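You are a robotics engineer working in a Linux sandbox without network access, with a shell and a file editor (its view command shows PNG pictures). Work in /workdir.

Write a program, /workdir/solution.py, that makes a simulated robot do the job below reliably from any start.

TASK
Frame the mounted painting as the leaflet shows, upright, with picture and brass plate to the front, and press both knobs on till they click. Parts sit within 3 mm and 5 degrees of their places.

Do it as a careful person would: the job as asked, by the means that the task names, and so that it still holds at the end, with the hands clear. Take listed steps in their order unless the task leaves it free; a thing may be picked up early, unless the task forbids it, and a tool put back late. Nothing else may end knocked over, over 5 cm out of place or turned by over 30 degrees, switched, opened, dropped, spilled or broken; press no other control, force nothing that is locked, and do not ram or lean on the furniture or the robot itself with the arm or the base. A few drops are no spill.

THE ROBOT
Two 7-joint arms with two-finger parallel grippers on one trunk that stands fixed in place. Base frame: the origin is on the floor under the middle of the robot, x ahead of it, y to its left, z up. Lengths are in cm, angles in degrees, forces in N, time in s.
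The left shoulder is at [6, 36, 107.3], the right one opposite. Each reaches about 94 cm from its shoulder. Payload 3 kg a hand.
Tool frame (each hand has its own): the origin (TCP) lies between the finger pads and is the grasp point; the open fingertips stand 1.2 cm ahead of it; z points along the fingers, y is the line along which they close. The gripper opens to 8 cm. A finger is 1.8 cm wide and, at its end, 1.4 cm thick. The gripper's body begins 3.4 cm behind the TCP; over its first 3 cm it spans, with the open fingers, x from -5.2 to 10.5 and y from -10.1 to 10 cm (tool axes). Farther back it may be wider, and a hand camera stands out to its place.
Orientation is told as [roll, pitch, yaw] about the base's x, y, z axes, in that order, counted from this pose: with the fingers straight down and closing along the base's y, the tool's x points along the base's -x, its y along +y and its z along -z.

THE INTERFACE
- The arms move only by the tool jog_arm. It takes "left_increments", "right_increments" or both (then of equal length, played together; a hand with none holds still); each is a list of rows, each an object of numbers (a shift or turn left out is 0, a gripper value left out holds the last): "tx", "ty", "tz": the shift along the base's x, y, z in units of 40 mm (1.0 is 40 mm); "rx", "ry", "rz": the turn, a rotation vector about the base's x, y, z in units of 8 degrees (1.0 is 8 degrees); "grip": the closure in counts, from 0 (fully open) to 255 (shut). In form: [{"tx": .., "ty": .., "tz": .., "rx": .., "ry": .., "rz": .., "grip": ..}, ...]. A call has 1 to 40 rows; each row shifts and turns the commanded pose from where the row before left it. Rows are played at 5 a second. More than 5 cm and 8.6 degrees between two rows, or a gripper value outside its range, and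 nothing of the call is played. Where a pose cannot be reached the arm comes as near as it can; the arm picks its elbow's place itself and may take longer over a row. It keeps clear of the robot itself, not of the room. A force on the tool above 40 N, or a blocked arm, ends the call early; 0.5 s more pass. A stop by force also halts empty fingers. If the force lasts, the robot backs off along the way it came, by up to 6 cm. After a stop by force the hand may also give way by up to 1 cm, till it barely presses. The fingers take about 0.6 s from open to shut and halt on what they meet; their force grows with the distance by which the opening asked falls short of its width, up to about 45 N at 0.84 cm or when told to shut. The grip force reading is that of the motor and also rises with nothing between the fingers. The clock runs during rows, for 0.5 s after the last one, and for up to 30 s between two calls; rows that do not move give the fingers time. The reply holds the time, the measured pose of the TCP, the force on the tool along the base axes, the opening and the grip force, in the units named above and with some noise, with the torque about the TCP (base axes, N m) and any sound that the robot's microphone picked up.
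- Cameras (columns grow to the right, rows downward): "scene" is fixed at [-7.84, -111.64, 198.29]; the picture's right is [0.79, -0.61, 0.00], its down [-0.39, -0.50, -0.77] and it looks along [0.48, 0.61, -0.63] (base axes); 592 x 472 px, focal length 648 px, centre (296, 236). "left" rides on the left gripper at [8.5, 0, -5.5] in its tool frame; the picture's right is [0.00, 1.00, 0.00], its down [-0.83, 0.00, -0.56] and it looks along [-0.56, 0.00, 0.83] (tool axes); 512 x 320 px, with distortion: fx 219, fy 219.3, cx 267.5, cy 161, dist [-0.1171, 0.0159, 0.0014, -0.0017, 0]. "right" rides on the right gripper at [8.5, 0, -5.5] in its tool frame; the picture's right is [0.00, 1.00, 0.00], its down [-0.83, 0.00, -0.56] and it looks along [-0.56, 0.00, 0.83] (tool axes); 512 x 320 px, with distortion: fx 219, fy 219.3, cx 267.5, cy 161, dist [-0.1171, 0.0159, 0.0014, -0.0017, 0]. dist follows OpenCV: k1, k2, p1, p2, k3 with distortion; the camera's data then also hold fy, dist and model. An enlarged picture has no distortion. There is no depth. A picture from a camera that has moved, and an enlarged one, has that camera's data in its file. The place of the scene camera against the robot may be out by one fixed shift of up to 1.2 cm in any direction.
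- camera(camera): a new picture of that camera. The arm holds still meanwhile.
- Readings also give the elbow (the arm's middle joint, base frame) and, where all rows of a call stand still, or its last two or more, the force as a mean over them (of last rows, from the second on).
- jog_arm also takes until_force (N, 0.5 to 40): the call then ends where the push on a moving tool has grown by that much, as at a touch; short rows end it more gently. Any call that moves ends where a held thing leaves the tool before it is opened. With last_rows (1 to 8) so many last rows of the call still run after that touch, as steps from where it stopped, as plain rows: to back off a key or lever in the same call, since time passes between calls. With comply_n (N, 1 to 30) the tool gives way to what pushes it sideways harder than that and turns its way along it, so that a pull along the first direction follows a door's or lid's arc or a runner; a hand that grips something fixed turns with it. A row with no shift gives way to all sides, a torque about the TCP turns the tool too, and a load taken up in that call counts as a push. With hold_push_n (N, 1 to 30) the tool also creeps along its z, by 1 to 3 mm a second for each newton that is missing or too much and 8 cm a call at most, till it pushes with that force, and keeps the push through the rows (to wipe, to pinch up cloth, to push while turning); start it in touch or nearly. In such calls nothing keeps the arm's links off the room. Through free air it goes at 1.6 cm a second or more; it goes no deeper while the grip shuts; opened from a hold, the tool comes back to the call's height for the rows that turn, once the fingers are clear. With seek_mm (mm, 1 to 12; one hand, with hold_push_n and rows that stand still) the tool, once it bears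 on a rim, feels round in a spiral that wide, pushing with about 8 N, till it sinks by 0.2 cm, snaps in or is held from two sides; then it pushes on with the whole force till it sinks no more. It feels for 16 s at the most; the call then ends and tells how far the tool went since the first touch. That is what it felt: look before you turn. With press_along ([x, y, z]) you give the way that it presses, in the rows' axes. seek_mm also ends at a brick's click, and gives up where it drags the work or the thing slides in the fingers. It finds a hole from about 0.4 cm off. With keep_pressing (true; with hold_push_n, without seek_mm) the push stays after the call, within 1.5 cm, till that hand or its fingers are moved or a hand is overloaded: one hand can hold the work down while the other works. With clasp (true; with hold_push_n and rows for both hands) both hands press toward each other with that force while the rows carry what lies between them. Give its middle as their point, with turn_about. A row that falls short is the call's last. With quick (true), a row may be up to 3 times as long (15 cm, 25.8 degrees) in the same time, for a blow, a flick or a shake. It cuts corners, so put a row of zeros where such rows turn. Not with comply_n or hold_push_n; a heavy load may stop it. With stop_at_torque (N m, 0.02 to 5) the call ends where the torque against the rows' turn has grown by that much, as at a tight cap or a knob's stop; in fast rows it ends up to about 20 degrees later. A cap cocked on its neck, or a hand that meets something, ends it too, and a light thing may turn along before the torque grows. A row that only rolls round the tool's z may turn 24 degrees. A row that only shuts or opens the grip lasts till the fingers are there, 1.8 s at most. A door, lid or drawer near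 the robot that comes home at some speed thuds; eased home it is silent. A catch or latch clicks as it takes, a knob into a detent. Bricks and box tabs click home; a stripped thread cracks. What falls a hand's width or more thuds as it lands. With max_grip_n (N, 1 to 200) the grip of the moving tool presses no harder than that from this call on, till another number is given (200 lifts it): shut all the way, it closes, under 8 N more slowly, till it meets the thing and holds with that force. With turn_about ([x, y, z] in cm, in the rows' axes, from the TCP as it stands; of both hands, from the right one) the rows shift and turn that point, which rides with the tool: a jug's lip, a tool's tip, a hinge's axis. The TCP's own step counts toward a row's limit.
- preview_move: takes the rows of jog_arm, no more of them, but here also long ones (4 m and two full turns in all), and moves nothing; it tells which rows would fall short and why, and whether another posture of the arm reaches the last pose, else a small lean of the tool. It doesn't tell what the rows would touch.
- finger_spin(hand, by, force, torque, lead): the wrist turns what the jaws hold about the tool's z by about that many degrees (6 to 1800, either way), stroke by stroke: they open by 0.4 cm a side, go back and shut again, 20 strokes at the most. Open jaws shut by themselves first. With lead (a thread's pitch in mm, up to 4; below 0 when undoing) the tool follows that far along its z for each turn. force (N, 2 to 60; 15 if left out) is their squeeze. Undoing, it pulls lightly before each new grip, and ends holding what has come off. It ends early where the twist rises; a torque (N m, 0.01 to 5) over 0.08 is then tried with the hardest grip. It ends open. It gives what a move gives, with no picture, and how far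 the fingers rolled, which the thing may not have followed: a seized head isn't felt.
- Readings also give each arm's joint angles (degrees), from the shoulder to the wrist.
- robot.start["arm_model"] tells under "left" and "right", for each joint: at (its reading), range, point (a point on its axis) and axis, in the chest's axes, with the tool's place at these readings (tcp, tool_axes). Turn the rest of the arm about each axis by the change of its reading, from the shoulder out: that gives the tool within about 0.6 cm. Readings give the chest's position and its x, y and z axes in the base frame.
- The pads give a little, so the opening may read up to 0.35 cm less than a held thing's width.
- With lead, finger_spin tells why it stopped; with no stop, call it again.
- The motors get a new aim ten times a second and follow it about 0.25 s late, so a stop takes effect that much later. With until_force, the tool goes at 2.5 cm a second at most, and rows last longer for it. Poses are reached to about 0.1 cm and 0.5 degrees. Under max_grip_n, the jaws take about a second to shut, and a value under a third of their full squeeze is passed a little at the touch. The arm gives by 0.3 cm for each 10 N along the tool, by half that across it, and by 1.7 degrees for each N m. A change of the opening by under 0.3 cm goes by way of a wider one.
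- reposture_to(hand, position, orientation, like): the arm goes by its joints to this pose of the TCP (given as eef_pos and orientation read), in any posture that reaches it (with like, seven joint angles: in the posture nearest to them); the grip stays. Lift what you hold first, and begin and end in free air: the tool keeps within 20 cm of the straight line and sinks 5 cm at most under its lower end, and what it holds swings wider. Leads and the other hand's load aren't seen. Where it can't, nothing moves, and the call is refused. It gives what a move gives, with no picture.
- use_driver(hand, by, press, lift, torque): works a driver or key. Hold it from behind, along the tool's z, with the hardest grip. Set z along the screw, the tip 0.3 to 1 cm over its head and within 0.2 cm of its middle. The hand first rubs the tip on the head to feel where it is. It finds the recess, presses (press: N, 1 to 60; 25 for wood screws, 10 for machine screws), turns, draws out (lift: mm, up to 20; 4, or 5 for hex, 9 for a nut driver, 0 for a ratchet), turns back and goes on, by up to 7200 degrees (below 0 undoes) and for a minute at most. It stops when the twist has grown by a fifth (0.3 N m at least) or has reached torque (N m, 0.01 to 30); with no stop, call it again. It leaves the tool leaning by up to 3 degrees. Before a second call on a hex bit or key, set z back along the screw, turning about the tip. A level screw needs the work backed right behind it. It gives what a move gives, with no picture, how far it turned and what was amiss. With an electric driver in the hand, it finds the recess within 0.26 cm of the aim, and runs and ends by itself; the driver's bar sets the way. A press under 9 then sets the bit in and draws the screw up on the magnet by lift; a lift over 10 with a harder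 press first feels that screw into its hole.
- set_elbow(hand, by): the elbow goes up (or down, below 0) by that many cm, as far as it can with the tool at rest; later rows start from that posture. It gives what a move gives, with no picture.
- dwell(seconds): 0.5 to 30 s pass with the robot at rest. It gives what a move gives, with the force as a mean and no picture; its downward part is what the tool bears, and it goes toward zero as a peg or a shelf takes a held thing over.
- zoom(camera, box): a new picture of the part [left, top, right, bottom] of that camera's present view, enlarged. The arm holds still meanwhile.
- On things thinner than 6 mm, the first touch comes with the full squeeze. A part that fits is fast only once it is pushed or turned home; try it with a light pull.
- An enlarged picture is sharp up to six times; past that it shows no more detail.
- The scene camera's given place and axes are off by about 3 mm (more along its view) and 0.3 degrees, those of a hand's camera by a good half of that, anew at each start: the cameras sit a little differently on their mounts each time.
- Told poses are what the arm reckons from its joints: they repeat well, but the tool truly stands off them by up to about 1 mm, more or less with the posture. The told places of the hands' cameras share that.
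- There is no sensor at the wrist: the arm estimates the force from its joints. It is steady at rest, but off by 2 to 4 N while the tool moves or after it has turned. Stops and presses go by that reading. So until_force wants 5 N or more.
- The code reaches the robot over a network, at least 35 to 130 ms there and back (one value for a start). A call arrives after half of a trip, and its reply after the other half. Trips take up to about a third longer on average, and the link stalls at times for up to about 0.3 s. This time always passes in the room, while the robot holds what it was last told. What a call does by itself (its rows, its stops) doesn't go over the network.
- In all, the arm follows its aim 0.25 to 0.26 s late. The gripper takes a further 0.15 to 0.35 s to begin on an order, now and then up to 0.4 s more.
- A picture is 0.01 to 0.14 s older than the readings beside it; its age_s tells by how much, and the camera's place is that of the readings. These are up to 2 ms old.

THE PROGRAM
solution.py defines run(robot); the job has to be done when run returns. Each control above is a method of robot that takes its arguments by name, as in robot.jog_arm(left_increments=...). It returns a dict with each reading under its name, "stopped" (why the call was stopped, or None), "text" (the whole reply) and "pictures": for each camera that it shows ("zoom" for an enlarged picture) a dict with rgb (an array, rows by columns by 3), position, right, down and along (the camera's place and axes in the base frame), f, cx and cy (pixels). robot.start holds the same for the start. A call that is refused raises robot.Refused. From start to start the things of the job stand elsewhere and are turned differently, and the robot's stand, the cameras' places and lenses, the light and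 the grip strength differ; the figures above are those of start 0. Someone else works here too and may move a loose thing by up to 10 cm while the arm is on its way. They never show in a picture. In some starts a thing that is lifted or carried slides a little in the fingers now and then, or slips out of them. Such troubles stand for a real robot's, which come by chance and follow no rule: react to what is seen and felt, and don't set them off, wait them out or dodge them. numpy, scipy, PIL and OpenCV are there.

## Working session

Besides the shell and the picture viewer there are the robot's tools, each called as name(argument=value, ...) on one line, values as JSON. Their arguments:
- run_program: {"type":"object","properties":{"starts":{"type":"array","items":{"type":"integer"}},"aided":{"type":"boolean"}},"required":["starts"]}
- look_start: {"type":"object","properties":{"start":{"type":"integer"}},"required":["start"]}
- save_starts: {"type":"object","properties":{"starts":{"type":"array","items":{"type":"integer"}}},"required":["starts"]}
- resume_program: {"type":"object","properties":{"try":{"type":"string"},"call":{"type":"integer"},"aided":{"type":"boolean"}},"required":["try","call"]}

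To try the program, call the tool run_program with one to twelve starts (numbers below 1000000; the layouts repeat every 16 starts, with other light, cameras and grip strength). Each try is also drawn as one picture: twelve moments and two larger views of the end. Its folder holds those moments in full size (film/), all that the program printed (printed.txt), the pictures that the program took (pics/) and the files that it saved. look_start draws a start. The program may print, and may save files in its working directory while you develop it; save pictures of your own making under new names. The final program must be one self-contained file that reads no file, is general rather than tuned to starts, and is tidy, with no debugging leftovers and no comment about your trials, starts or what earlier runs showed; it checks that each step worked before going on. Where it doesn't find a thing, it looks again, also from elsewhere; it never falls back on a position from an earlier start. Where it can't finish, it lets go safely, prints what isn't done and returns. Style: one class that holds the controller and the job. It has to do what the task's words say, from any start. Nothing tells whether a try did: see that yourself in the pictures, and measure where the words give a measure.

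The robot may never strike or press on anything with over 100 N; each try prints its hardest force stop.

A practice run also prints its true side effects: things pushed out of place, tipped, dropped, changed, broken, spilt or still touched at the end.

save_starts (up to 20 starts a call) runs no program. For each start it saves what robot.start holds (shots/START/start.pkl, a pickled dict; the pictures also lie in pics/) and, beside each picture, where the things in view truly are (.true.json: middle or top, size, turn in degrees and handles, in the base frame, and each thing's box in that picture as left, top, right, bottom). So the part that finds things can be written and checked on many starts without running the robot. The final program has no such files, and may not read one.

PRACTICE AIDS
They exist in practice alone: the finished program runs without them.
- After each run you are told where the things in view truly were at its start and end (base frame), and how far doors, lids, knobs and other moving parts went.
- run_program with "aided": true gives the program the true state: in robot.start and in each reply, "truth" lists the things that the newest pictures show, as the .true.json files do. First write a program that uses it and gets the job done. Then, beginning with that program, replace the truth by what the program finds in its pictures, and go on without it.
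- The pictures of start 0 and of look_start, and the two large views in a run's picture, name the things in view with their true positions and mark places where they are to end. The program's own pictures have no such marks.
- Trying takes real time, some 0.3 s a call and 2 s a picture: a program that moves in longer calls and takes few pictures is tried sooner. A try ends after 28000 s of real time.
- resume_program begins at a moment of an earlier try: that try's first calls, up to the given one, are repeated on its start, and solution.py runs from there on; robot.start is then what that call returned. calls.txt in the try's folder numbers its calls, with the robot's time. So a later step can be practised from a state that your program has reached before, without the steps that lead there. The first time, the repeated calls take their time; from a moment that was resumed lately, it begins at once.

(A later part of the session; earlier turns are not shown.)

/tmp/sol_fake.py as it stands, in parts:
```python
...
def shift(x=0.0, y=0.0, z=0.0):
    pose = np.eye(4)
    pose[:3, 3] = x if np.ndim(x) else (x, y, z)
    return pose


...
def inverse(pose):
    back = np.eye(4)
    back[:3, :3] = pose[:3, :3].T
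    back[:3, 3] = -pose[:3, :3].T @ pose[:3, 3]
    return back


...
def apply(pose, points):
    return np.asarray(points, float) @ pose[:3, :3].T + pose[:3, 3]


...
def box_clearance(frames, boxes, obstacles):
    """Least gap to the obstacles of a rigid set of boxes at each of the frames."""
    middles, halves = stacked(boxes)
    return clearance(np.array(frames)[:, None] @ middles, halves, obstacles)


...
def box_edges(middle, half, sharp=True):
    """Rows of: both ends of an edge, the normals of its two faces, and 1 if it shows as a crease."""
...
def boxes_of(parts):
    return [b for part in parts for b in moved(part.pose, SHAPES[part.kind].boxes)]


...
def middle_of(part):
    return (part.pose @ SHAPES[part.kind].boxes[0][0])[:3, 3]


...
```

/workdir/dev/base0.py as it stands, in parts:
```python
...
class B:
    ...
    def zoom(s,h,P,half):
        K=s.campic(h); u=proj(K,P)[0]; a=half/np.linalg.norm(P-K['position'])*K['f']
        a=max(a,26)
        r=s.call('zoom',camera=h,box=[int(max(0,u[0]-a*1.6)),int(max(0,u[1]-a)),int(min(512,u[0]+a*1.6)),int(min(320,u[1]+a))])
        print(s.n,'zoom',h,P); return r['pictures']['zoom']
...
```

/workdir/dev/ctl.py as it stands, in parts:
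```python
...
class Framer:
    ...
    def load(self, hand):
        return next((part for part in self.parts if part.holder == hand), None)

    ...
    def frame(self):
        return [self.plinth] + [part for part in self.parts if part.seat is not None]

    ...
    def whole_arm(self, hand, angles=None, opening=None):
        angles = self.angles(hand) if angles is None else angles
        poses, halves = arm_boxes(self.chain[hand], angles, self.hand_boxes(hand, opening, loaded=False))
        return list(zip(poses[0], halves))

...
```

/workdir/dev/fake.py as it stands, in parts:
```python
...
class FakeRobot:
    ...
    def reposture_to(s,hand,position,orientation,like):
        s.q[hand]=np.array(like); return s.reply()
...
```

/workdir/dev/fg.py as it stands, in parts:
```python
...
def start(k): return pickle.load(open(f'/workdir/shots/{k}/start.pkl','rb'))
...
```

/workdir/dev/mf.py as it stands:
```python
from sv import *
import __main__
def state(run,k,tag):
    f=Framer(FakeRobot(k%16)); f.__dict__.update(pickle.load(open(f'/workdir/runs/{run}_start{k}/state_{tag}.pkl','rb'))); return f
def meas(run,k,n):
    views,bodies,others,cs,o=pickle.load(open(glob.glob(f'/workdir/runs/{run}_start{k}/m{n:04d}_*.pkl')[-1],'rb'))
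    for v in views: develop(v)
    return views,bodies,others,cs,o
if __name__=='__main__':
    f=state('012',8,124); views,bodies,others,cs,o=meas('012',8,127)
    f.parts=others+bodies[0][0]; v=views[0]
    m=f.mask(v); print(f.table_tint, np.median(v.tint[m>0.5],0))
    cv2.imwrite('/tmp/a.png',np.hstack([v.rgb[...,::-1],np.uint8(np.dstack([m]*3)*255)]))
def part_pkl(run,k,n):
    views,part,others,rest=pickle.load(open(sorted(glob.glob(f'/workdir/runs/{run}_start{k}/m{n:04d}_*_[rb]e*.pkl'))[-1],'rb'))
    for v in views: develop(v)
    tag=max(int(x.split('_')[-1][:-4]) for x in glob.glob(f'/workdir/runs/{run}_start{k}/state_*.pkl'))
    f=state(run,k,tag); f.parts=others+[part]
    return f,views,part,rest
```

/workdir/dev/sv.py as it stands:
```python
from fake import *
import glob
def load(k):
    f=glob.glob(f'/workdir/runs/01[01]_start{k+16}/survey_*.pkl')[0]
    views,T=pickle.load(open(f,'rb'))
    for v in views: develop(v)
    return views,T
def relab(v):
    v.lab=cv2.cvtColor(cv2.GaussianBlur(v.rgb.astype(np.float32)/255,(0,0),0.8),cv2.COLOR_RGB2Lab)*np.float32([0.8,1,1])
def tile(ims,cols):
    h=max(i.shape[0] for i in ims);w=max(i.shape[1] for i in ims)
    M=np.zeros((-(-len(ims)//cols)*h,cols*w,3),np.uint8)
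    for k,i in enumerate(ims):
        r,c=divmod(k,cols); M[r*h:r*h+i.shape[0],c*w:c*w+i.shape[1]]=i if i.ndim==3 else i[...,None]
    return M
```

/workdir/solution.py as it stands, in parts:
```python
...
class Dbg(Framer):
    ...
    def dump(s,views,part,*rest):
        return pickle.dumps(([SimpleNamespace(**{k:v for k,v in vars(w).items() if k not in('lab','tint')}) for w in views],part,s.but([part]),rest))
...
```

```bash
cd /workdir/dev; sed -n 800,1132p ctl.py
```

```text
                try:
                    plan = self.pick_plan(sheet, self.free_grasps(sheet))
                    if plan:
                        self.grip(sheet, plan)
                        self.let_go(plan.hand, 2.5)
                        return
                finally:
                    self.bound[sheet.kind] = home
        raise RuntimeError(f"there is no room for the {sheet.kind}")

    def free_places(self, part, attitude, keep_clear):
        """Poses outside the given boxes at which a part can be left, and a penalty for each."""
        if part.kind in GROOVE_X:
            slots = [block.pose @ placed(0, 0, SLOT_FLOOR, yaw) for block in self.loose() if block.kind == "block"
                     for yaw in (0, 180)]
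            return np.reshape(slots, (-1, 4, 4)), np.zeros(len(slots))
        boxes = SHAPES[part.kind].boxes
        centre = (attitude @ boxes[0][0])[:3, 3]
        lying = shift(-centre[0], -centre[1], self.table_high[2] - corners_of(moved(attitude, boxes))[:, 2].min()) @ attitude
        spots = np.array(list(itertools.product(range(58, 86, 2), range(-72, 40, 2), (0, 20, -20, 45, -45, 90, -90))))
        poses = np.array([placed(x, y, 0, yaw) for x, y, yaw in spots]) @ lying
        corners = corners_of(boxes) @ poses[:, :3, :3].transpose(0, 2, 1) + poses[:, None, :3, 3]
        brink = np.minimum(corners[..., :2] - self.table_low[:2], self.table_high[:2] - corners[..., :2]).min((1, 2))
        room = box_clearance(poses, boxes, boxes_of(self.but([part])) + self.unknown + self.frame_room() + keep_clear)
        penalty = np.linalg.norm(spots[:, :2] - centre[:2], axis=1) / 25 + np.abs(spots[:, 2]) / 120
        penalty += np.maximum(4 - room, 0) / 2 + np.maximum((9 if part.kind == "knob" else 3) - brink, 0) / 3
        good = (brink > 2) & (room > 1)
        return poses[good], penalty[good]

    def parking_plan(self, part, hand, grasp, keep_clear):
        """How a hand that holds a part with the grasp can put it down, or None. A fallen knob is turned up."""
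        attitude = part.origin if part.holder else part.pose
        if part.kind != "knob":
            attitude = levelled(attitude)
        fallen, reach = part.kind == "knob" and attitude[2, 2] < 0.7, (attitude @ grasp)[:3, 2]
        if fallen and reach[2] > -0.96:
            attitude, fallen = about(attitude[:3, 3], turn(unit(np.cross(-reach, Z)), TUMBLE)) @ attitude, False
        poses, penalty = self.free_places(part, attitude, keep_clear)
        if fallen:
            room = box_clearance(poses @ tumbling_grasps(part)[0][0], PALM + finger_boxes(4.2), boxes_of(self.but([part])))
            penalty += 5 * (room < 1)
        routes = np.stack([poses @ grasp, shift(0, 0, 5) @ poses @ grasp], 1)
        carried = self.hand_boxes(hand, grasp_width(part.kind, grasp) + 1.6, loaded=False)
        obstacles = self.obstacles(hand, [part], other_arm=False)
        found = (self.plans(hand, routes, carried, obstacles + self.frame_room(), penalty)
                 or self.plans(hand, routes, carried, obstacles, penalty + 5))
        return found[0] if found else None

    def carrying_plans(self, part, keep_clear):
        """The plans for taking a part after which it can be put down outside the given boxes, the best first."""
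        options = []
        for hand, grasps in self.free_grasps(part).items():
            plan = self.pick_plan(part, {hand: grasps})
            parking = plan and self.parking_plan(part, hand, plan.approach[0], keep_clear)
            if parking:
                options.append((plan.cost + parking.cost, hand, plan))
        return [option[2] for option in sorted(options)]

    def park(self, part, keep_clear=(), waiting=()):
        """Moves a part to a free patch of the table outside the given boxes."""
        keep_clear, known = list(keep_clear), len(self.unknown)
        if part.holder is None:
            found = self.carrying_plans(part, keep_clear)
            if not found:
                self.make_way(part, self.free_grasps(part), waiting)
                found = self.carrying_plans(part, keep_clear) or self.carrying_plans(part, boxes_of([part]))
            self.pick(part, found[0] if found else None)
        hand, grasp = part.holder, inverse(part.in_hand)
        self.rest(OTHER[hand])
        for _ in range(5):
            plan = self.parking_plan(part, hand, grasp, keep_clear) or self.parking_plan(part, hand, grasp, [])
            if plan and self.set_down(part, plan):
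                break
        else:
            raise RuntimeError(f"there is no room for the {part.kind}")
        self.let_go(hand, back=6.5)
        part.pose = plan.route[0] @ inverse(grasp)
        if part.kind in GROOVE_X:
            part.block = min(self.all_of("block"), key=lambda block: distance(block.pose, part.pose)[0])
        self.refind(part, [self.photo(hand, corners_of(boxes_of([part])), 3.5)], 2.5)
        if len(self.unknown) > known:
            raise RuntimeError("something lies where nothing was")

    def set_down(self, part, plan):
        """Lowers a held part onto the table, or a sheet into its slot, unless something is seen or felt there."""
        hand, goal = part.holder, plan.route[0]
        self.travel(hand, plan.angles[-1])
        taken = self.hand_boxes(hand, part.width + 1.6)
        clutter = [patch for patch in self.clutter([self.photo(hand)]) if box_clearance([goal], taken, [patch])[0] < 0.1]
        for aside in () if clutter else (0, 0.15, -0.15, 0.3, -0.3) if part.kind in GROOVE_X else (0,):
            if not self.glide(hand, shift(0, 0, 2.5) @ goal @ shift(0, aside, 0), step=0.5, until_force=9)["stopped"]:
                self.nudge(hand, -2.6 * Z, step=0.3, until_force=6)
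            if self.tool(hand)[2, 3] < goal[2, 3] + 1.1:
                return True
        self.unknown += clutter or moved(goal @ part.in_hand, SHAPES[part.kind].boxes)
        self.glide(hand, plan.route[1])
        return False

    def workplace(self):
        """Where the plinth is to stand: in reach of both hands and clear of the sheets."""
        height = self.plinth.pose[2, 3]
        places = [placed(x, y, height) for x in (62, 63, 64, 65) for y in range(-16, 2)]
        stands = boxes_of(self.all_of("block", "leaflet", *GROOVE_X))
        room = [box_clearance([between(self.plinth.pose, place, s) for s in np.linspace(0.3, 1, 8)],
                              SHAPES["plinth"].boxes, stands).min() for place in places]
        cost = [abs(p[0, 3] - 64) * 0.3 + abs(p[1, 3] + 6) * 0.3 + 2 * max(0, 2 - r) for p, r in zip(places, room)]
        return places[int(np.argmin(cost))]

    def place_plinth(self):
        """Clears the way, and slides the plinth under two fingertips to where both hands reach it."""
        plinth, place = self.plinth, self.site
        way = [b for s in np.linspace(0, 1, 9) for b in moved(between(plinth.pose, place, s), SHAPES["plinth"].boxes)]
        frame = self.frame_room()
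        for part in self.all_of("rail") + self.all_of("post") + self.all_of("knob"):
            grasps = self.free_grasps(part) if part.kind == "post" else dict.fromkeys(HANDS, seating_grasps(part.kind))
            if (box_clearance([part.pose], SHAPES[part.kind].boxes, way)[0] < 0.8
                    or not self.pick_plan(part, grasps, way[-1:] if part.kind == "post" else frame, self.all_of(*GROOVE_X))):
                self.park(part, way)
        tips = [shift(x) @ turn(Z, yaw) for x in (0, -1.5) for yaw in (0, 180)]
        for _ in range(3):
            if distance(plinth.pose, place)[0] > 1.8 or distance(plinth.pose, place)[1] > 5:
                self.drag(plinth, place, [(tip, abs(tip[0, 3]) / 3) for tip in tips], 8)
        plinth.home = True

    def drag(self, part, place, tips, opening):
        """Slides a flat part to a place under two fingertips. tips: frames on its top for them, with penalties."""
        presses, penalty = [], []
        for (tip, cost), lean in itertools.product(tips, (0, 12, -12, 24, -24, 36, -36)):
            press = tip @ turn(Y, lean) @ DOWN
            lowest = corners_of(moved(inverse(tip) @ press, finger_boxes(opening)))[:, 2].min()
            presses.append(tip @ shift(0, 0, -lowest) @ inverse(tip) @ press)
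            penalty.append(cost + abs(lean) / 50)
        way = [between(part.pose, place, share) for share in np.linspace(0, 1, 5)]
        routes = [[shift(0, 0, 6) @ place @ press] + [pose @ press for pose in way[::-1]]
                  + [shift(0, 0, 7) @ part.pose @ press] for press in presses]
        found = [plan for hand in HANDS for plan in self.plans(
            hand, routes, self.hand_boxes(hand, opening), self.obstacles(hand, [part], other_arm=False), penalty, 0.1)]
        if not found:
            raise RuntimeError(f"no hand can slide the {part.kind}")
        plan = min(found, key=lambda plan: plan.cost)
        hand, press = plan.hand, presses[plan.index]
        self.rest(OTHER[hand])
        self.set_opening(hand, opening)
        self.travel(hand, plan.angles[-1])
        self.refind(part, [self.photo(hand)])
        self.glide(hand, shift(0, 0, 7) @ part.pose @ press)
        blocked = self.glide(hand, shift(0, 0, 1) @ part.pose @ press, step=0.5, until_force=9)["stopped"]
        if blocked or not self.still_there(part, hand) \
                or not self.nudge(hand, -1.8 * Z, step=0.25, until_force=6)["stopped"]:
            self.nudge(hand, 6 * Z)
            raise RuntimeError(f"the fingers missed the {part.kind}")
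        self.nudge(hand, (0, 0, 0), hold=4, hold_push_n=12, press_along=[0, 0, -1])
        start, touch = part.pose, inverse(part.pose) @ self.tool(hand)
        self.glide(hand, *[between(start, place, share) @ touch for share in (0.25, 0.5, 0.75, 1)], step=0.7,
                   hold_push_n=12, press_along=[0, 0, -1])
        motion = self.tool(hand) @ inverse(start @ touch)
        part.pose = shift(*(motion @ start)[:2, 3], start[2, 3]) @ turn(Z, yaw_of(motion)) @ shift(-start[:3, 3]) @ start
        self.nudge(hand, 7 * Z)
        self.refind(part, [self.photo(hand)], 2.5)

    # ------------------------------------------------------------ putting together

    def seats(self, part):
        """The places still open for a part, as poses in the plinth's axes."""
        if part.kind in GROOVE_X:
            return [shift(GROOVE_X[part.kind], 0, 0)]
        if part.kind == "rail":
            return [placed(0, 0, POST_HEIGHT, yaw) for yaw in (0, 180)]
        taken = [other.seat[1, 3] for other in self.all_of(part.kind) if other.seat is not None]
        sides = [y for y in (SOCKET_Y, -SOCKET_Y) if y not in taken]
        if part.kind == "post":
            return [placed(0, y, 0, 180 * (y > 0)) for y in sides]
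        return [placed(0, y, POST_HEIGHT + RAIL_HEIGHT, yaw) for y in sides for yaw in range(0, 360, 30)]

    @staticmethod
    def stroke(part, grasp):
        """Heights over its seat at which a part begins to go in, and at which the hand lets it go."""
        if part.kind not in GROOVE_X:
            return {"post": TENON, "rail": DOWEL, "knob": DOWEL - RAIL_HEIGHT}[part.kind], 0.0
        fingertips = corners_of(moved(grasp, finger_boxes(1.5)))[:, 2].min()
        return POST_HEIGHT, max(0.0, SHEET_HEIGHT + 0.35 - fingertips)

    def seating_plans(self, part, hand, grasps):
        """How a hand that holds the part with one of the grasps could put it in its place."""
        options, routes = [], []
        for (grasp, penalty), seat in itertools.product(grasps, self.seats(part)):
            entry, release = self.stroke(part, grasp)
            tool = seat @ grasp
            if abs(tool[int(part.kind == "knob"), 1]) > 0.8 and tool[2, 2] < -0.85 and release < 4.5:
                askew = abs(tool[:3, 1] @ (-1, -0.27 * SIDE[hand], 0)) * (part.kind == "knob")
                options.append((grasp, seat, penalty + 3 * askew))
                heights = (release, (release + entry) / 2, entry + 3)
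                routes.append([self.plinth.pose @ shift(0, 0, height) @ tool for height in heights])
        carried = self.hand_boxes(hand, grasp_width(part.kind, grasps[0][0]) + 1.2, loaded=False)
        found = self.plans(hand, routes, carried, self.obstacles(hand, [part], other_arm=False),
                           [option[2] for option in options], margin=0.05)
        for plan in found:
            plan.grasp, plan.seat, _ = options[plan.index]
        return found

    def fetch(self, part):
        """Gets a part into a hand that can seat it, and returns that hand's plan."""
        kind = part.kind
        proper = {hand: [(plan.grasp, plan.cost) for plan in self.seating_plans(part, hand, seating_grasps(kind))]
                  for hand in HANDS}
        for _ in range(4):
            if part.holder is None:
                passing = leaving_room(kind, side_grasps(kind), seating_grasps(kind)) if part.pose[2, 2] < 0.7 else []
                plan = self.make_way(part, {
                    hand: proper[hand] + leaving_room(kind, passing, proper[OTHER[hand]])
                    + [(grasp, penalty + 5) for grasp, penalty in passing] for hand in HANDS})
                if plan:
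                    self.pick(part, plan)
                else:
                    self.park(part, boxes_of([part]) if part.pose[2, 2] > 0.7 else [])
        for _ in range(4 if part.holder else 0):
            held = [(inverse(part.in_hand), 0.0)]
            found = self.seating_plans(part, part.holder, held)
            if found:
                return found[0]
            grasps = leaving_room(kind, proper[OTHER[part.holder]], held)
            if not grasps:
                grasps = leaving_room(kind, side_grasps(kind), held)
                grasps = leaving_room(kind, grasps, proper[part.holder]) or grasps
            self.hand_over(part, grasps or side_grasps(kind))
        raise RuntimeError(f"no hand can bring the {kind} to its place")

    def sight(self, part, seat, reach=2.7):
        """Measures a part that hangs over its place together with the frame; returns both cameras' views."""
        hand, entry = part.holder, self.stroke(part, inverse(part.in_hand))[0]
        width, tall = {"post": 3.5, "knob": 2.5}.get(part.kind, 8.5), part.kind not in ("rail", "knob")
        place = self.plinth.pose @ shift(seat[:3, 3] + Z * (entry if part.kind != "post" else 0))
        views = [self.photo(OTHER[hand], apply(place, corners_of([box((-1.6, -width, -4), (1.6, width, 5 + 4 * tall))]))),
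                 self.photo(hand, apply(place, corners_of([box((-3, -width, -2), (3, width, 4))])))]
        top = [self.photo(OTHER[hand], apply(part.pose, corners_of([box((-1, -width, 10), (1, width, 20))])))] if tall else []
        if not self.inspect_load(part, views + top, reach):
            raise RuntimeError(f"the {part.kind} can't be made out in the {hand} hand")
        tool, before = self.tool(hand), placed(*self.plinth.pose[:3, 3], yaw_of(self.plinth.pose))
        move_group(self.frame, before @ inverse(self.plinth.pose))
        matches = self.measure(views, [([part], tool, BETWEEN_PADS), (self.frame, before, STANDING)], (ARM_SLACK, 0))
        part.in_hand = squared(inverse(tool) @ part.pose)
        if matches[1][0] < 0.4:
            move_group(self.frame, before @ inverse(self.plinth.pose))
            raise RuntimeError("the frame is not where it was")
        return views

    def wedged(self, views, limit=0.33):
        """Whether the pictures show a post pushed aside, as it is by a sheet that has missed its groove."""
        posts = self.all_of("post")
        upright = [post.pose for post in posts]
        self.measure(views, [([post], post.pose, IN_SOCKET) for post in posts], reaches=(14, 10, 6, 4, 3))
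        leans = [apply(inverse(pose) @ post.pose, POST_HEIGHT * Z)[1] for pose, post in zip(upright, posts)]
        for pose, post in zip(upright, posts):
            post.pose = pose
        return min(leans) < -limit

    def present(self, part):
        """Holds a part over its place in view of the other hand's camera; returns that place."""
        for _ in range(3):
            plan = self.fetch(part)
            hand, helper, width = plan.hand, OTHER[plan.hand], 2 if part.kind in ("post", "knob") else 7
            self.rest(helper)
            self.travel(hand, plan.angles[-1])
            place = self.plinth.pose @ shift(plan.seat[:3, 3] + Z * self.stroke(part, plan.grasp)[0])
            swept = [(middle, half + 1) for angles in plan.angles for middle, half in self.whole_arm(hand, angles, 2)]
            toward, top = place[:3, :3] @ (-1, 0.2 * SIDE[helper], 0.6), 7
            if part.kind == "knob":
                gap = self.tool(hand)[:3, 0]
                toward, top = gap * np.sign(gap @ (-1, 0.5 * SIDE[helper], 0)) + 0.3 * Z, 4
            points = corners_of([box((-1, -width, -2), (1, width, top))])
            if part.kind in GROOVE_X:
                points = np.r_[points, rectangle(0, width, 0, SHEET_HEIGHT + 1)[1:3], rectangle(0, width, 0, -4)[1:3]]
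            self.look_at(helper, apply(place, points), toward, 26, 16, [part] + self.frame, swept)
            self.sight(part, plan.seat)
            if distance(inverse(part.in_hand), plan.grasp)[1] < 6:
                return plan.seat
        raise RuntimeError(f"the {part.kind} keeps turning in the fingers")

    def height_over(self, part, seat):
        return (inverse(self.plinth.pose @ seat) @ part.pose)[2, 3]

    def over(self, part, seat, height, aside=(0.0, 0.0), tilt=0.0):
        """The tool's pose that holds a part at a height over its entry; a tilt lifts one of a sheet's corners."""
        entry = self.stroke(part, inverse(part.in_hand))[0]
        tilting = about(seat[:3, 3] + np.sign(tilt) * SHEET_WIDTH / 2 * Y, turn(X, -tilt))
        return self.plinth.pose @ shift(*aside, entry + height) @ tilting @ seat @ inverse(part.in_hand)

    def depth(self, part, seat):
        """How far the highest corner of a part's foot has gone in."""
        middle, half = SHAPES[part.kind].boxes[0]
        foot = apply(inverse(self.plinth.pose @ seat) @ part.pose, rectangle(*half[:2], 0, 0))
        return self.stroke(part, inverse(part.in_hand))[0] - foot[:, 2].max()

    def close_in(self, part, seat):
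        """Brings a part just over its entry and measures it there."""
        hand = part.holder
        for _ in range(3):
            if self.depth(part, seat) < -1.5:
                self.glide(hand, self.over(part, seat, -self.depth(part, seat)), step=1.0)
            if self.glide(hand, self.over(part, seat, 0.7), step=0.5, hold=1, until_force=8)["stopped"]:
                self.nudge(hand, 3 * Z)
                self.sight(part, seat)
                continue
            self.sight(part, seat)
            if abs(self.depth(part, seat) + 0.7) < 0.4:
                return
            self.nudge(hand, Z)
        raise RuntimeError(f"the {part.kind} can't be brought over its place")

    def try_entry(self, part, seat, aside):
        """Lowers a part a little way into its place, and tells whether it went in.

        A sheet goes in with one corner, slides to the floor of that groove, and is then set straight.
        """
        hand, is_sheet = part.holder, part.kind in GROOVE_X
        side = SIDE[hand] * is_sheet
        tip = np.array([0, side * SHEET_WIDTH / 2, -TENON * (part.kind == "post")])
        self.settle(hand, self.over(part, seat, 0.6, aside - (0, 0.25 * side), 3.5 * side), apply(part.in_hand, tip))
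        lowest = self.depth(part, seat) + SHEET_WIDTH * np.sin(np.radians(3.5)) * is_sheet
        stopped = self.nudge(hand, (lowest - (0.5 if is_sheet else 0.65)) * Z, step=0.1, until_force=6)["stopped"]
        if is_sheet and not stopped:
            way = ((-0.5, 0.17, 3.5), (-0.5, 0.17, 0), (-0.9, 0.1, 0))
            stopped = self.glide(hand, *[self.over(part, seat, height, (aside[0], y * side), tilt * side)
                                         for height, y, tilt in way], step=0.2, until_force=8)["stopped"]
        if part.kind not in ("post", "knob") and self.depth(part, seat) > 0.3 and self.wedged(self.sight(part, seat, 0.3)):
            return False
        return self.depth(part, seat) > (0.45 if stopped else 0.3)

    def start_in(self, part, seat):
        """Feels for the entry in a widening spiral, looking again in between."""
        compact = part.kind in ("post", "knob")
        for k in range(16 if compact else 8):
            if k % 4 == 0 or not compact:
```

```bash
cd /workdir/dev; grep -n "^def \|^[A-Z_]* =" geo.py | tr '\n' ';' | cut -c1-3000; echo; sed -n '/^# -* robot/,/^def solve_postures/p' geo.py | head -130
```

```text
12:HANDS = ("left", "right");13:OTHER = {"left": "right", "right": "left"};14:SIDE = {"left": 1, "right": -1};18:def shift(x=0.0, y=0.0, z=0.0):;24:def turn(axis, degrees):;30:def placed(x, y, z, yaw=0.0):;34:def inverse(pose):;41:def squared(pose):;49:def apply(pose, points):;53:def unit(v):;57:def difference(a, b):;63:def distance(a, b):;67:def between(a, b, share):;74:def yaw_of(pose):;78:def about(point, spin):;82:def levelled(pose):;89:def box(low, high):;94:def moved(pose, boxes):;98:def stacked(boxes):;102:def gaps(poses_a, halves_a, poses_b, halves_b):;123:def clearance(poses, halves, obstacles, far=8.0):;136:def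 box_clearance(frames, boxes, obstacles):;144:DOWN = turn(Y, 180);145:PALM = [box((-2.8, -10.5, -6.0), (2.8, 10.5, -3.2)), box((-3.5, -10.6, -10.5), (3.5, 10.6, -6.0)),;148:TRUNK = [box((-40, -60, 0), (24, 60, 76)), box((-30, -18, 70), (10, 18, 122))];149:SHOULDER = {hand: box((-8, 24 * SIDE[hand], 70), (17, 48 * SIDE[hand], 116)) for hand in HANDS};151:EASY_POSTURE = np.array([15.0, 10, 5, 110, 0, 70, -45]);154:def finger_boxes(opening):;160:def tool_pose(position, orientation):;166:def camera_mount(reading, hand):;174:def arm_chain(reading, hand):;203:def forward(chain, angles):;216:def arm_boxes(chain, angles, carried):;224:def solve_postures(chain, poses, seeds, rounds=45, relax=0.25):;249:def posture_cost(chain, angles):;259:def box_edges(middle, half, sharp=True):;270:def rim_edges(corners, normal):;274:def circle(radius, y, z, count=20):;279:def turned_edges(profile, creases=()):;292:def rectangle(half_x, half_y, y, z):;302:GROOVE_X = {"board": 0.99, "painting": 0.33, "mount": -0.33, "pane": -0.99};303:BARS = ("rail", "post");306:def make_shapes():;345:SHAPES = make_shapes();348:def resting_poses(kind):;363:def new_part(kind, pose):;368:def boxes_of(parts):;372:def corners_of(boxes):;377:def middle_of(part):;381:def length_of(bar):;386:def is_propped(part):;392:CELL = 0.25;395:def project(view, points):;400:def in_picture(view, pixels, border=0):;404:def sample(image, pixels):;410:def hidden(eye, points, boxes, grow=0.0):;424:def edge_points(view, group, others, spacing=7.0):;450:def edge_normals(view, points, directions):;456:def edge_offsets(view, pixels, normals, number, reach):;477:def edge_field(view, blur):;484:def move_group(group, motion):;489:def edge_weights(number):;494:def likely_motions(views, group, others, motions, grain, count=1):;514:def plane_motions(frame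, reach, step, swing, swing_step):;522:def small_motion(vector):;526:def fit(views, bodies, others, view_slack=0.0, reaches=(9, 6, 4, 3, 2.5, 2.5)):;577:def make_view(camera, picture, pose, robot_boxes):;582:def develop(view):;589:def look_up(view, image, points):;596:def lattice(middle, half, step):;602:def footprint(plan, covered, size, yaws, ring=1.0):;
```

```bash
cd /workdir/dev; sed -n 98,392p geo.py; ls ../runs/023_start51/state_*
```

```text
def stacked(boxes):
    return np.array([b[0] for b in boxes]), np.array([b[1] for b in boxes])


def gaps(poses_a, halves_a, poses_b, halves_b):
    """For pairs of boxes, a lower bound of their distance (below 0: they overlap)."""
    ra, rb = poses_a[:, :3, :3], poses_b[:, :3, :3]
    r = np.einsum("nki,nkj->nij", ra, rb)
    t = np.einsum("nki,nk->ni", ra, poses_b[:, :3, 3] - poses_a[:, :3, 3])
    size = np.abs(r)
    out_a = np.abs(t) - halves_a - np.einsum("nij,nj->ni", size, halves_b)
    out_b = np.abs(np.einsum("nij,ni->nj", r, t)) - halves_b - np.einsum("nij,ni->nj", size, halves_a)
    gap = np.maximum(out_a.max(1), out_b.max(1))
    for out in (out_a, out_b):
        gap = np.where(gap > 0, np.maximum(gap, np.linalg.norm(np.maximum(out, 0), axis=1)), gap)
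    for i, j in itertools.product(range(3), repeat=2):
        i1, i2, j1, j2 = (i + 1) % 3, (i + 2) % 3, (j + 1) % 3, (j + 2) % 3
        length = np.sqrt(np.maximum(1 - r[:, i, j] ** 2, 1e-9))
        apart = (np.abs(t[:, i2] * r[:, i1, j] - t[:, i1] * r[:, i2, j])
                 - halves_a[:, i1] * size[:, i2, j] - halves_a[:, i2] * size[:, i1, j]
                 - halves_b[:, j1] * size[:, i, j2] - halves_b[:, j2] * size[:, i, j1])
        gap = np.where(length > 0.05, np.maximum(gap, apart / length), gap)
    return gap


def clearance(poses, halves, obstacles, far=8.0):
    """Least gap to the obstacles for each of N sets of boxes (poses: N x B x 4 x 4)."""
    least = np.full(len(poses), far)
    if obstacles:
        others, other_halves = stacked(obstacles)
        local = np.einsum("oki,nbok->nboi", others[:, :3, :3], poses[:, :, None, :3, 3] - others[:, :3, 3])
        outside = np.linalg.norm(np.maximum(np.abs(local) - other_halves, 0), axis=-1)
        n, b, o = np.nonzero(outside - np.linalg.norm(halves, axis=1)[:, None] < far)
        if len(n):
            np.minimum.at(least, n, gaps(poses[n, b], halves[b], others[o], other_halves[o]))
    return least


def box_clearance(frames, boxes, obstacles):
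    """Least gap to the obstacles of a rigid set of boxes at each of the frames."""
    middles, halves = stacked(boxes)
    return clearance(np.array(frames)[:, None] @ middles, halves, obstacles)


# ---------------------------------------------------------------- the robot

DOWN = turn(Y, 180)
PALM = [box((-2.8, -10.5, -6.0), (2.8, 10.5, -3.2)), box((-3.5, -10.6, -10.5), (3.5, 10.6, -6.0)),
        box((7.0, -2.0, -8.8), (11.3, 2.0, -4.2)), box((3, -1, -10.5), (8, 1, -6)),
        box((-5.6, -2.6, -9.0), (-2, 2.6, -4.1)), box((-5, -5, -16), (5, 5, -10.5))]
TRUNK = [box((-40, -60, 0), (24, 60, 76)), box((-30, -18, 70), (10, 18, 122))]
SHOULDER = {hand: box((-8, 24 * SIDE[hand], 70), (17, 48 * SIDE[hand], 116)) for hand in HANDS}
ARM_LENGTH, WRIST_OFFSET, FLANGE = 71.7, 8.8, 20.7
EASY_POSTURE = np.array([15.0, 10, 5, 110, 0, 70, -45])


def finger_boxes(opening):
    half = opening / 2
    return [box((-0.95, side * a, low), (0.95, side * b, high)) for side in (1, -1)
            for a, b, low, high in ((half, half + 1.45, -0.9, 1.2), (half + 0.3, half + 2.7, -3.4, -0.9))]


def tool_pose(position, orientation):
    pose = shift(np.array(position))
    pose[:3, :3] = Rotation.from_euler("xyz", orientation, degrees=True).as_matrix() @ DOWN[:3, :3]
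    return pose


def camera_mount(reading, hand):
    """The pose of a hand's camera in the tool's axes, as the robot tells it."""
    picture = reading["pictures"][hand]
    pose = shift(np.array(picture["position"]))
    pose[:3, :3] = np.c_[picture["right"], picture["down"], picture["along"]]
    return squared(inverse(tool_pose(reading[f"{hand}_eef_pos"], reading[f"{hand}_orientation"])) @ pose)


def arm_chain(reading, hand):
    """The arm's joint axes and link boxes in the base frame, at the model's joint angles."""
    model = reading["arm_model"][hand]
    chest = shift(np.array(reading["chest position"]))
    chest[:3, :3] = np.array(reading["chest axes"]).T
    points, axes = apply(chest, model["point"]), unit(np.array(model["axis"]) @ chest[:3, :3].T)
    tool = shift(np.array(model["tcp"]))
    tool[:3, :3] = Rotation.from_matrix(np.array(model["tool_axes"]).T).as_matrix()
    tool = chest @ tool

    def frame(origin, z, y):
        pose = shift(origin)
        y = unit(y - z * (y @ z))
        pose[:3, :3] = np.c_[np.cross(y, z), y, z]
        return pose

    reach = tool[:3, 2]
    upper = frame(points[1], unit(points[3] - points[1]), axes[3])
    fore = frame(points[4], axes[4] * np.sign(axes[4] @ (points[3] - points[4])), axes[5])
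    wrist = frame(points[4], reach, np.cross(reach, tool[:3, 3] - points[4]))
    links = [(2, upper, box((-7, -10, 20), (7, 10, 39))),
             (4, fore, box((-6, -6, 16), (6, 6, 42))),
             (4, fore, box((-5.5, -6.5, -5.5), (5.5, 13.5, 18))),
             (5, wrist, box((-5.5, -5.5, -5.5), (13.8, 5.5, 6))),
             (6, tool @ turn(Z, 45), box((-3.3, -9.3, -16), (3.3, 0, -10.7)))]
    return SimpleNamespace(at=np.array(model["at"]), limits=np.array(model["range"]), points=points, axes=axes,
                           tool=tool, links=[(j, pose @ b[0], b[1]) for j, pose, b in links])


def forward(chain, angles):
    """For N postures: how each of the seven links has moved (N x 7 x 4 x 4)."""
    change = np.radians(np.atleast_2d(angles) - chain.at)
    skew = np.cross(np.eye(3)[None], chain.axes[:, None])
    spins = np.eye(3) + np.sin(change)[..., None, None] * skew + (1 - np.cos(change))[..., None, None] * (skew @ skew)
    frames = np.zeros(change.shape + (4, 4))
    frames[..., :3, :3], frames[..., 3, 3] = spins, 1
    frames[..., :3, 3] = chain.points - (spins @ chain.points[..., None])[..., 0]
    for j in range(1, 7):
        frames[:, j] = frames[:, j - 1] @ frames[:, j]
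    return frames


def arm_boxes(chain, angles, carried):
    """For N postures: the poses and half sizes of the arm's boxes and of those that the tool carries."""
    frames = forward(chain, angles)
    links = chain.links + [(6, chain.tool @ middle, half) for middle, half in carried]
    return (frames[:, [link[0] for link in links]] @ np.array([link[1] for link in links]),
            np.array([link[2] for link in links]))


def solve_postures(chain, poses, seeds, rounds=45, relax=0.25):
    """Joint angles that put the tool at each pose, and whether each was reached."""
    angles = np.array(seeds, float)
    low, high = chain.limits[:, 0] + 9, chain.limits[:, 1] - 9
    low[3] = 38
    middle, span = (low + high) / 2, (high - low) / 2
    for left in range(rounds, -1, -1):
        frames = forward(chain, angles)
        tool = frames[:, 6] @ chain.tool
        spin = Rotation.from_matrix(poses[:, :3, :3] @ tool[:, :3, :3].transpose(0, 2, 1)).as_rotvec()
        error = np.c_[(poses[:, :3, 3] - tool[:, :3, 3]) / 40, spin]
        size = np.linalg.norm(error, axis=1, keepdims=True)
        if left == 0:
            return angles, size[:, 0] < 0.003
        axes = (frames[..., :3, :3] @ chain.axes[..., None])[..., 0]
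        points = (frames[..., :3, :3] @ chain.points[..., None])[..., 0] + frames[..., :3, 3]
        jacobian = np.concatenate([np.cross(axes, tool[:, None, :3, 3] - points) / 40, axes], axis=2)
        normal = jacobian.transpose(0, 2, 1) @ jacobian + (1e-4 + 0.02 * size[..., None]) * np.eye(6)
        pull = -((angles - middle) / span) ** 7 - np.radians(angles - EASY_POSTURE) * [0.2, 0, 0.4, 0, 0, 0, 0]
        pull *= relax if left > 6 else 0
        rest = error * np.minimum(1, 0.4 / np.maximum(size, 1e-9)) - (pull[:, None] @ jacobian)[:, 0]
        step = pull + (jacobian @ np.linalg.solve(normal, rest[..., None]))[..., 0]
        angles = np.clip(angles + np.degrees(step), low, high)


def posture_cost(chain, angles):
    """How near to the joints' ends, how stretched and how twisted the postures are."""
    room = np.minimum(angles - chain.limits[:, 0], chain.limits[:, 1] - angles)
    room[..., 3] = np.minimum(room[..., 3], angles[..., 3] - 30)
    twist = ((angles - EASY_POSTURE) / [120, 400, 90, 400, 130, 400, 400]) ** 2
    return (np.maximum(1 - room / 40, 0) ** 2).sum(-1) * 3 + twist.sum(-1)


# ---------------------------------------------------------------- the parts

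def box_edges(middle, half, sharp=True):
    """Rows of: both ends of an edge, the normals of its two faces, and 1 if it shows as a crease."""
    rows = []
    for axis, a, b in itertools.product(range(3), (-1, 1), (-1, 1)):
        along, first, second = np.roll(middle[:3, :3].T, -axis, 0)
        sizes = np.roll(half, -axis)
        centre = middle[:3, 3] + a * sizes[1] * first + b * sizes[2] * second
        rows.append(np.r_[centre - sizes[0] * along, centre + sizes[0] * along, a * first, b * second, sharp])
    return rows


def rim_edges(corners, normal):
    return [np.r_[a, b, normal, normal, 1] for a, b in zip(corners, np.roll(corners, -1, 0))]


def circle(radius, y, z, count=20):
    angle = np.linspace(0, 2 * np.pi, count, endpoint=False)
    return np.c_[radius * np.cos(angle), y + radius * np.sin(angle), np.full(count, z)]


def turned_edges(profile, creases=()):
    """Edges of a body turned about z from (radius, z) pairs; but for the creases they show only on its outline."""
    rings = np.array([circle(radius, 0, z) for radius, z in profile])
    ahead = np.roll(rings, -1, 1)
    normals = unit(np.cross(ahead[:-1] + ahead[1:] - rings[:-1] - rings[1:], rings[1:] - rings[:-1]))
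    rows = []
    for i, k in itertools.product(range(len(profile) - 1), range(rings.shape[1])):
        rows.append(np.r_[rings[i, k], rings[i + 1, k], normals[i, k], normals[i, k - 1], 0])
        if i:
            rows.append(np.r_[rings[i, k], ahead[i, k], normals[i, k], normals[i - 1, k], i in creases])
    return rows


def rectangle(half_x, half_y, y, z):
    return np.array([(-half_x, y - half_y, z), (half_x, y - half_y, z), (half_x, y + half_y, z), (-half_x, y + half_y, z)])


# A part's axes are those it has in the finished frame: x to the back, z up. A post's
# grooves face its +y. The plinth's origin is on its top, every other part's at its foot.
SOCKET_Y, PLINTH_HEIGHT = 6.9, 2.4
POST_HEIGHT, TENON, DOWEL = 18.0, 1.8, 2.2
SHEET_WIDTH, SHEET_HEIGHT, SLOT_FLOOR = 12.7, 17.8, 0.6
RAIL_HEIGHT, KNOB_HEIGHT = 1.4, 2.2
GROOVE_X = {"board": 0.99, "painting": 0.33, "mount": -0.33, "pane": -0.99}
BARS = ("rail", "post")


def make_shapes():
    def shape(boxes, edges):
        return SimpleNamespace(boxes=boxes, edges=np.array(edges))

    plinth = box((-4, -10.5, -PLINTH_HEIGHT), (4, 10.5, 0))
    sockets = [e for y in (SOCKET_Y, -SOCKET_Y) for e in rim_edges(rectangle(1.14, 0.74, y, 0), Z)]
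    post = box((-1.6, -1.1, 0), (1.6, 1.1, POST_HEIGHT))
    tenon = box((-1.1, -0.7, -TENON), (1.1, 0.7, 0))
    tip = POST_HEIGHT + DOWEL
    dowel = turned_edges([(0.4, POST_HEIGHT), (0.4, tip - 0.25), (0.28, tip), (0.01, tip)])
    unbroken = [e for e in box_edges(*post) if not (e[1] > 0 and e[4] > 0 and e[2] == e[5])]
    rail = box((-1.8, -8.8, 0), (1.8, 8.8, RAIL_HEIGHT))
    holes = [e for y in (SOCKET_Y, -SOCKET_Y) for e in rim_edges(circle(0.5, y, RAIL_HEIGHT, 12), Z)]
    knob = [(0.01, 0), (0.94, 0), (0.94, 0.95), (1.05, 1.35), (1.05, 1.78), (0.81, 2.04), (0.42, 2.22), (0.01, 2.28)]
    block = box((-3, -4, 0), (3, 4, 2.6))
    page = box((-0.1, -21, 0), (0.1, 21, 30.5))
    leaflet = moved(turn(Y, 30), [page, box((0.3, -21, 0), (24, 21, 30))])
    pad = np.array([[(0.87, 4.9, 0.78), (0.87, 4.9, -0.4)], [(0.57, 4.82, -0.55), (-0.57, 4.82, -0.55)],
                    [(0.87, 4.75, 0.93), (0.87, 4.1, 0.93)], [(-0.87, 4.65, -0.55), (-0.87, 4.15, -0.55)]])
    shapes = {
        "open pads": shape([box((-0.1, -4, -0.1), (0.1, 4, 0.1))],
                           [np.r_[a, b, X, X, 1] for side in (1, -1) for a, b in pad * [1, side, 1]]),
        "plinth": shape([plinth], box_edges(*plinth) + sockets),
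        "post": shape([post, tenon, box((-0.3, -0.3, POST_HEIGHT), (0.3, 0.3, tip))],
                      unbroken + [e for e in box_edges(*tenon) if min(e[2], e[5]) < -1] + dowel),
        "rail": shape([rail], box_edges(*rail) + holes),
        "knob": shape([box((-1.0, -1.0, 0), (1.0, 1.0, KNOB_HEIGHT))], turned_edges(knob, (1, 4))),
        "block": shape([block], box_edges(*block)),
        "leaflet": shape(leaflet, box_edges(*leaflet[0], sharp=False)),
    }
    for name in GROOVE_X:
        half = 0.12 if name == "board" else 0.1
        sheet = box((-half, -SHEET_WIDTH / 2, 0), (half, SHEET_WIDTH / 2, SHEET_HEIGHT))
        window = [e for side in (1, -1) for e in rim_edges(np.array(
            [(side * half, y, z) for y, z in ((-4.42, 2.2), (4.42, 2.2), (4.42, 15.6), (-4.42, 15.6))]), side * X)]
        shapes[name] = shape([sheet], box_edges(*sheet, sharp=False) + (window if name == "mount" else []))
    return shapes


SHAPES = make_shapes()


def resting_poses(kind):
    """The ways in which a part can rest on the table, each with the size of its footprint."""
    if kind == "leaflet":
        return [(shift(-4), np.array([8, 42.0]))]
    middle, half = SHAPES[kind].boxes[0]
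    if kind == "knob":
        return [(shift(0, 0, height) @ turn(Y, tilt) @ inverse(middle), np.array([1.5, 1.5]))
                for tilt, height in ((0, 1.1), (85, 1.0), (136, 1.19), (165, 1.17))]
    turns = [np.eye(4)] + [turn(Y, 90)] * (kind == "rail")
    if kind == "post":
        turns = [turn(Y, end) @ turn(Z, face) for end in (90, -90) for face in (0, 90)]
    sizes = [2 * np.abs(spin[:3, :3]) @ half for spin in turns]
    return [(shift(0, 0, size[2] / 2) @ spin @ inverse(middle), size[:2]) for spin, size in zip(turns, sizes)]


def new_part(kind, pose):
    return SimpleNamespace(kind=kind, pose=pose, block=None, examined=False, seat=None, home=False,
                           holder=None, in_hand=None, width=None, origin=None)


def boxes_of(parts):
    return [b for part in parts for b in moved(part.pose, SHAPES[part.kind].boxes)]


def corners_of(boxes):
    signs = np.array(list(itertools.product((-1, 1), repeat=3)))
    return np.concatenate([apply(middle, signs * half) for middle, half in boxes])


def middle_of(part):
    return (part.pose @ SHAPES[part.kind].boxes[0][0])[:3, 3]


def length_of(bar):
    """The direction in which a post or the rail is long."""
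    return bar.pose[:3, 2 if bar.kind == "post" else 1]


def is_propped(part):
    return part.kind in BARS and distance(part.pose, levelled(part.pose))[1] > 3


# ---------------------------------------------------------------- seeing

CELL = 0.25
../runs/023_start51/state_160.pkl
../runs/023_start51/state_217.pkl
../runs/023_start51/state_283.pkl
../runs/023_start51/state_326.pkl
../runs/023_start51/state_372.pkl
../runs/023_start51/state_415.pkl
../runs/023_start51/state_463.pkl
../runs/023_start51/state_498.pkl
../runs/023_start51/state_515.pkl
../runs/023_start51/state_566.pkl
../runs/023_start51/state_599.pkl
../runs/023_start51/state_632.pkl
../runs/023_start51/state_666.pkl
../runs/023_start51/state_696.pkl
../runs/023_start51/state_730.pkl
../runs/023_start51/state_764.pkl
../runs/023_start51/state_797.pkl
../runs/023_start51/state_826.pkl
../runs/023_start51/state_856.pkl
../runs/023_start51/state_891.pkl
../runs/023_start51/state_926.pkl
```

```bash
cd /workdir/dev; cat > t1.py <<'E'

def run(robot):
    r=robot.start
    print({k:v for k,v in r.items() if 'joint' in k or 'elbow' in k or 'eef' in k})
    import pickle
    p=robot.camera(camera='scene')
    z=robot.zoom(camera='scene',box=[150,100,450,340])
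    pickle.dump((r,p,z),open('t.pkl','wb'))
E
cat geo.py ctl.py t1.py > ../solution.py; ls ../runs/023_start51/pics | tail -3
```

```text
983_zoom.png
987_zoom.json
987_zoom.png
```

resume_program(try="023_start51", call=661)

```text
start 51: the program ran to its end; ended at 1103 s after 2 calls; force stops 0; side effects: fr post0 is still touched; picture: runs/024_start51/film.png
truly, at the start (base frame, cm): frame plinth middle [81.8, -17.7, 76.2], turned -105.0 degrees; grooved post middle [70.9, 2.6, 76.6], turned -87.0 degrees; grooved post middle [76.2, -32.9, 76.6], turned -91.0 degrees; clear pane middle [65.6, -41.2, 84.5], turned -128.0 degrees; window mount middle [75.7, 13.2, 84.5], turned -84.0 degrees; mounted painting middle [84.7, -45.2, 84.5], turned -120.0 degrees; backing board middle [88.5, 6.1, 84.5], turned -76.0 degrees; top rail middle [63.8, -17.1, 75.7], turned -94.0 degrees; brass knob middle [70.5, -14.0, 76.1], turned -78.0 degrees; brass knob middle [72.0, -24.3, 76.1], turned -93.0 degrees; slotted block middle [65.7, -41.2, 76.3], turned -128.0 degrees; slotted block middle [75.6, 13.2, 76.3], turned -84.0 degrees; slotted block middle [84.6, -45.1, 76.3], turned -120.0 degrees
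truly, at the end (base frame, cm): frame plinth middle [65.9, -8.2, 76.2], turned -97.0 degrees; grooved post middle [66.7, -1.7, 86.6], turned -97.0 degrees; grooved post middle [65.0, -15.3, 86.6], turned 83.0 degrees; clear pane middle [64.9, -8.4, 86.5], turned -97.0 degrees; window mount middle [65.5, -8.5, 86.5], turned -97.0 degrees; mounted painting middle [66.2, -8.6, 86.5], turned -97.0 degrees; backing board middle [66.8, -8.6, 86.5], turned -97.0 degrees; top rail middle [67.8, -9.2, 96.0], turned -114.0 degrees; brass knob middle [72.1, -62.0, 76.1], turned -78.0 degrees; brass knob middle [69.4, -2.6, 78.5], turned 31.0 degrees; slotted block middle [87.1, 8.4, 76.3], turned -68.0 degrees; slotted block middle [75.5, 13.2, 76.3], turned -83.0 degrees; framing leaflet middle [104.8, -16.7, 88.3], turned -86.0 degrees
{'left_eef_pos': [87.11, 2.5, 84.16], 'left_joint angles': [8.5, 70.6, 22.3, 61.4, -6.2, 8.2, -156.3], 'left_elbow': [37.49, 28.11, 110.61], 'right_eef_pos': [46.01, -39.99, 120.02], 'right_joint angles': [-0.3, -28.5, -4.2, 128.0, -2.2, 80.5, -3.7], 'right_elbow': [-1.91, -36.6, 139.0]}
```

```bash
cd /workdir/dev; export OMP_NUM_THREADS=1; cat > k2.py <<'E'
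from mf import *
r,p,z=pickle.load(open('/workdir/runs/024_start51/t.pkl','rb'))
f=state('023',51,632); f.reading=r
f.parts=state('023',51,666).parts
A=f.whole_arm('left'); print([round(box_clearance([np.eye(4)],[a],boxes_of(f.frame))[0],1) for a in A]); print([(p.kind,middle_of(p)) for p in f.frame])
c=z['pictures']['zoom']; im=cv2.resize(c['rgb'][:,:,::-1].copy(),None,fx=2,fy=2)
P=shift(np.array(c['position'])); P[:3,:3]=np.c_[c['right'],c['down'],c['along']]
def pr(x):
    l=apply(inverse(P),x); return (l[:,:2]/l[:,2:]*c['f']+[c['cx'],c['cy']])*2
for b in A[:5]+boxes_of(f.frame[:3]):
    for e in box_edges(*b):
        u=pr(np.array([e[:3],e[3:6]])).astype(int); cv2.line(im,tuple(u[0]),tuple(u[1]),(255,0,255),1)
cv2.imwrite('/tmp/a.png',im)
E
python3 k2.py
```

```text
[np.float64(8.0), np.float64(8.0), np.float64(3.7), np.float64(4.7), np.float64(8.0), np.float64(8.0), np.float64(8.0), np.float64(8.0), np.float64(8.0), np.float64(8.0), np.float64(5.4), np.float64(8.0), np.float64(8.0), np.float64(8.0), np.float64(8.0)]
[('plinth', array([66.05, -7.81, 76.2 ])), ('post', array([66.93, -0.96, 86.38])), ('post', array([ 65.17, -14.65,  86.38])), ('board', array([67.03, -7.93, 86.39])), ('painting', array([66.38, -7.85, 86.43])), ('mount', array([65.72, -7.76, 86.42])), ('pane', array([65.07, -7.68, 86.36])), ('rail', array([66.05, -7.81, 96.  ]))]
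```

View /tmp/a.png

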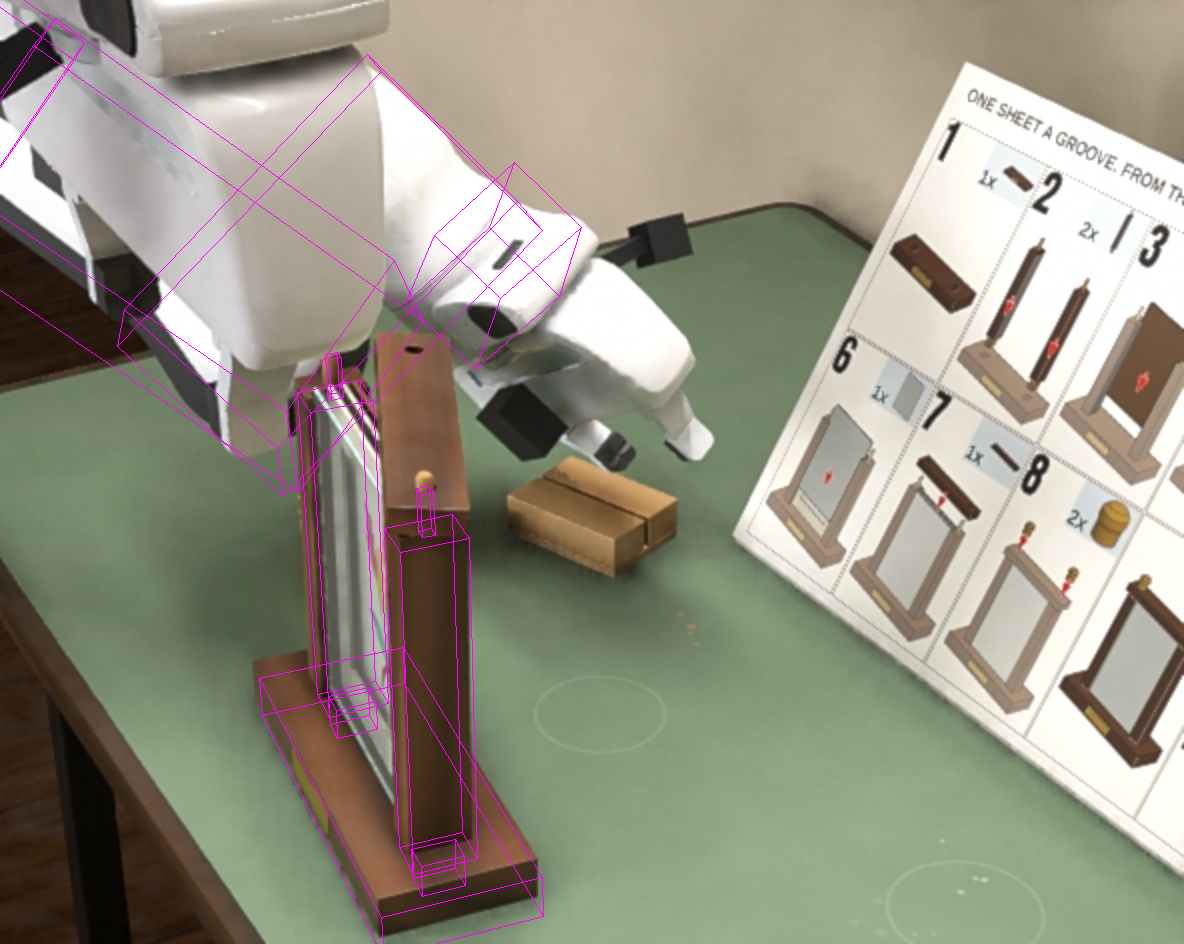

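```bash
cd /workdir/dev; cat > t1.py <<'E'

def run(robot):
    import pickle
    st=pickle.load(open('/workdir/shots/3/start.pkl','rb')) if False else None
    out=[]
    def go(p,o):
        try: r=robot.reposture_to(hand='right',position=p,orientation=o)
        except robot.Refused as e: print(e); return
        z=robot.zoom(camera='right',box=[0,0,512,320]); out.append((r,z['pictures']['zoom']))
        z=robot.zoom(camera='scene',box=[100,60,400,300]); out.append((r,z['pictures']['zoom']))
    go([35,-35,105],[60,0,0])
    go([60,-40,112],[60,0,0])
    go([30,-15,100],[60,0,-45])
    pickle.dump(out,open('t.pkl','wb'))
E
cat geo.py ctl.py t1.py > ../solution.py
```

```text
(no output)
```

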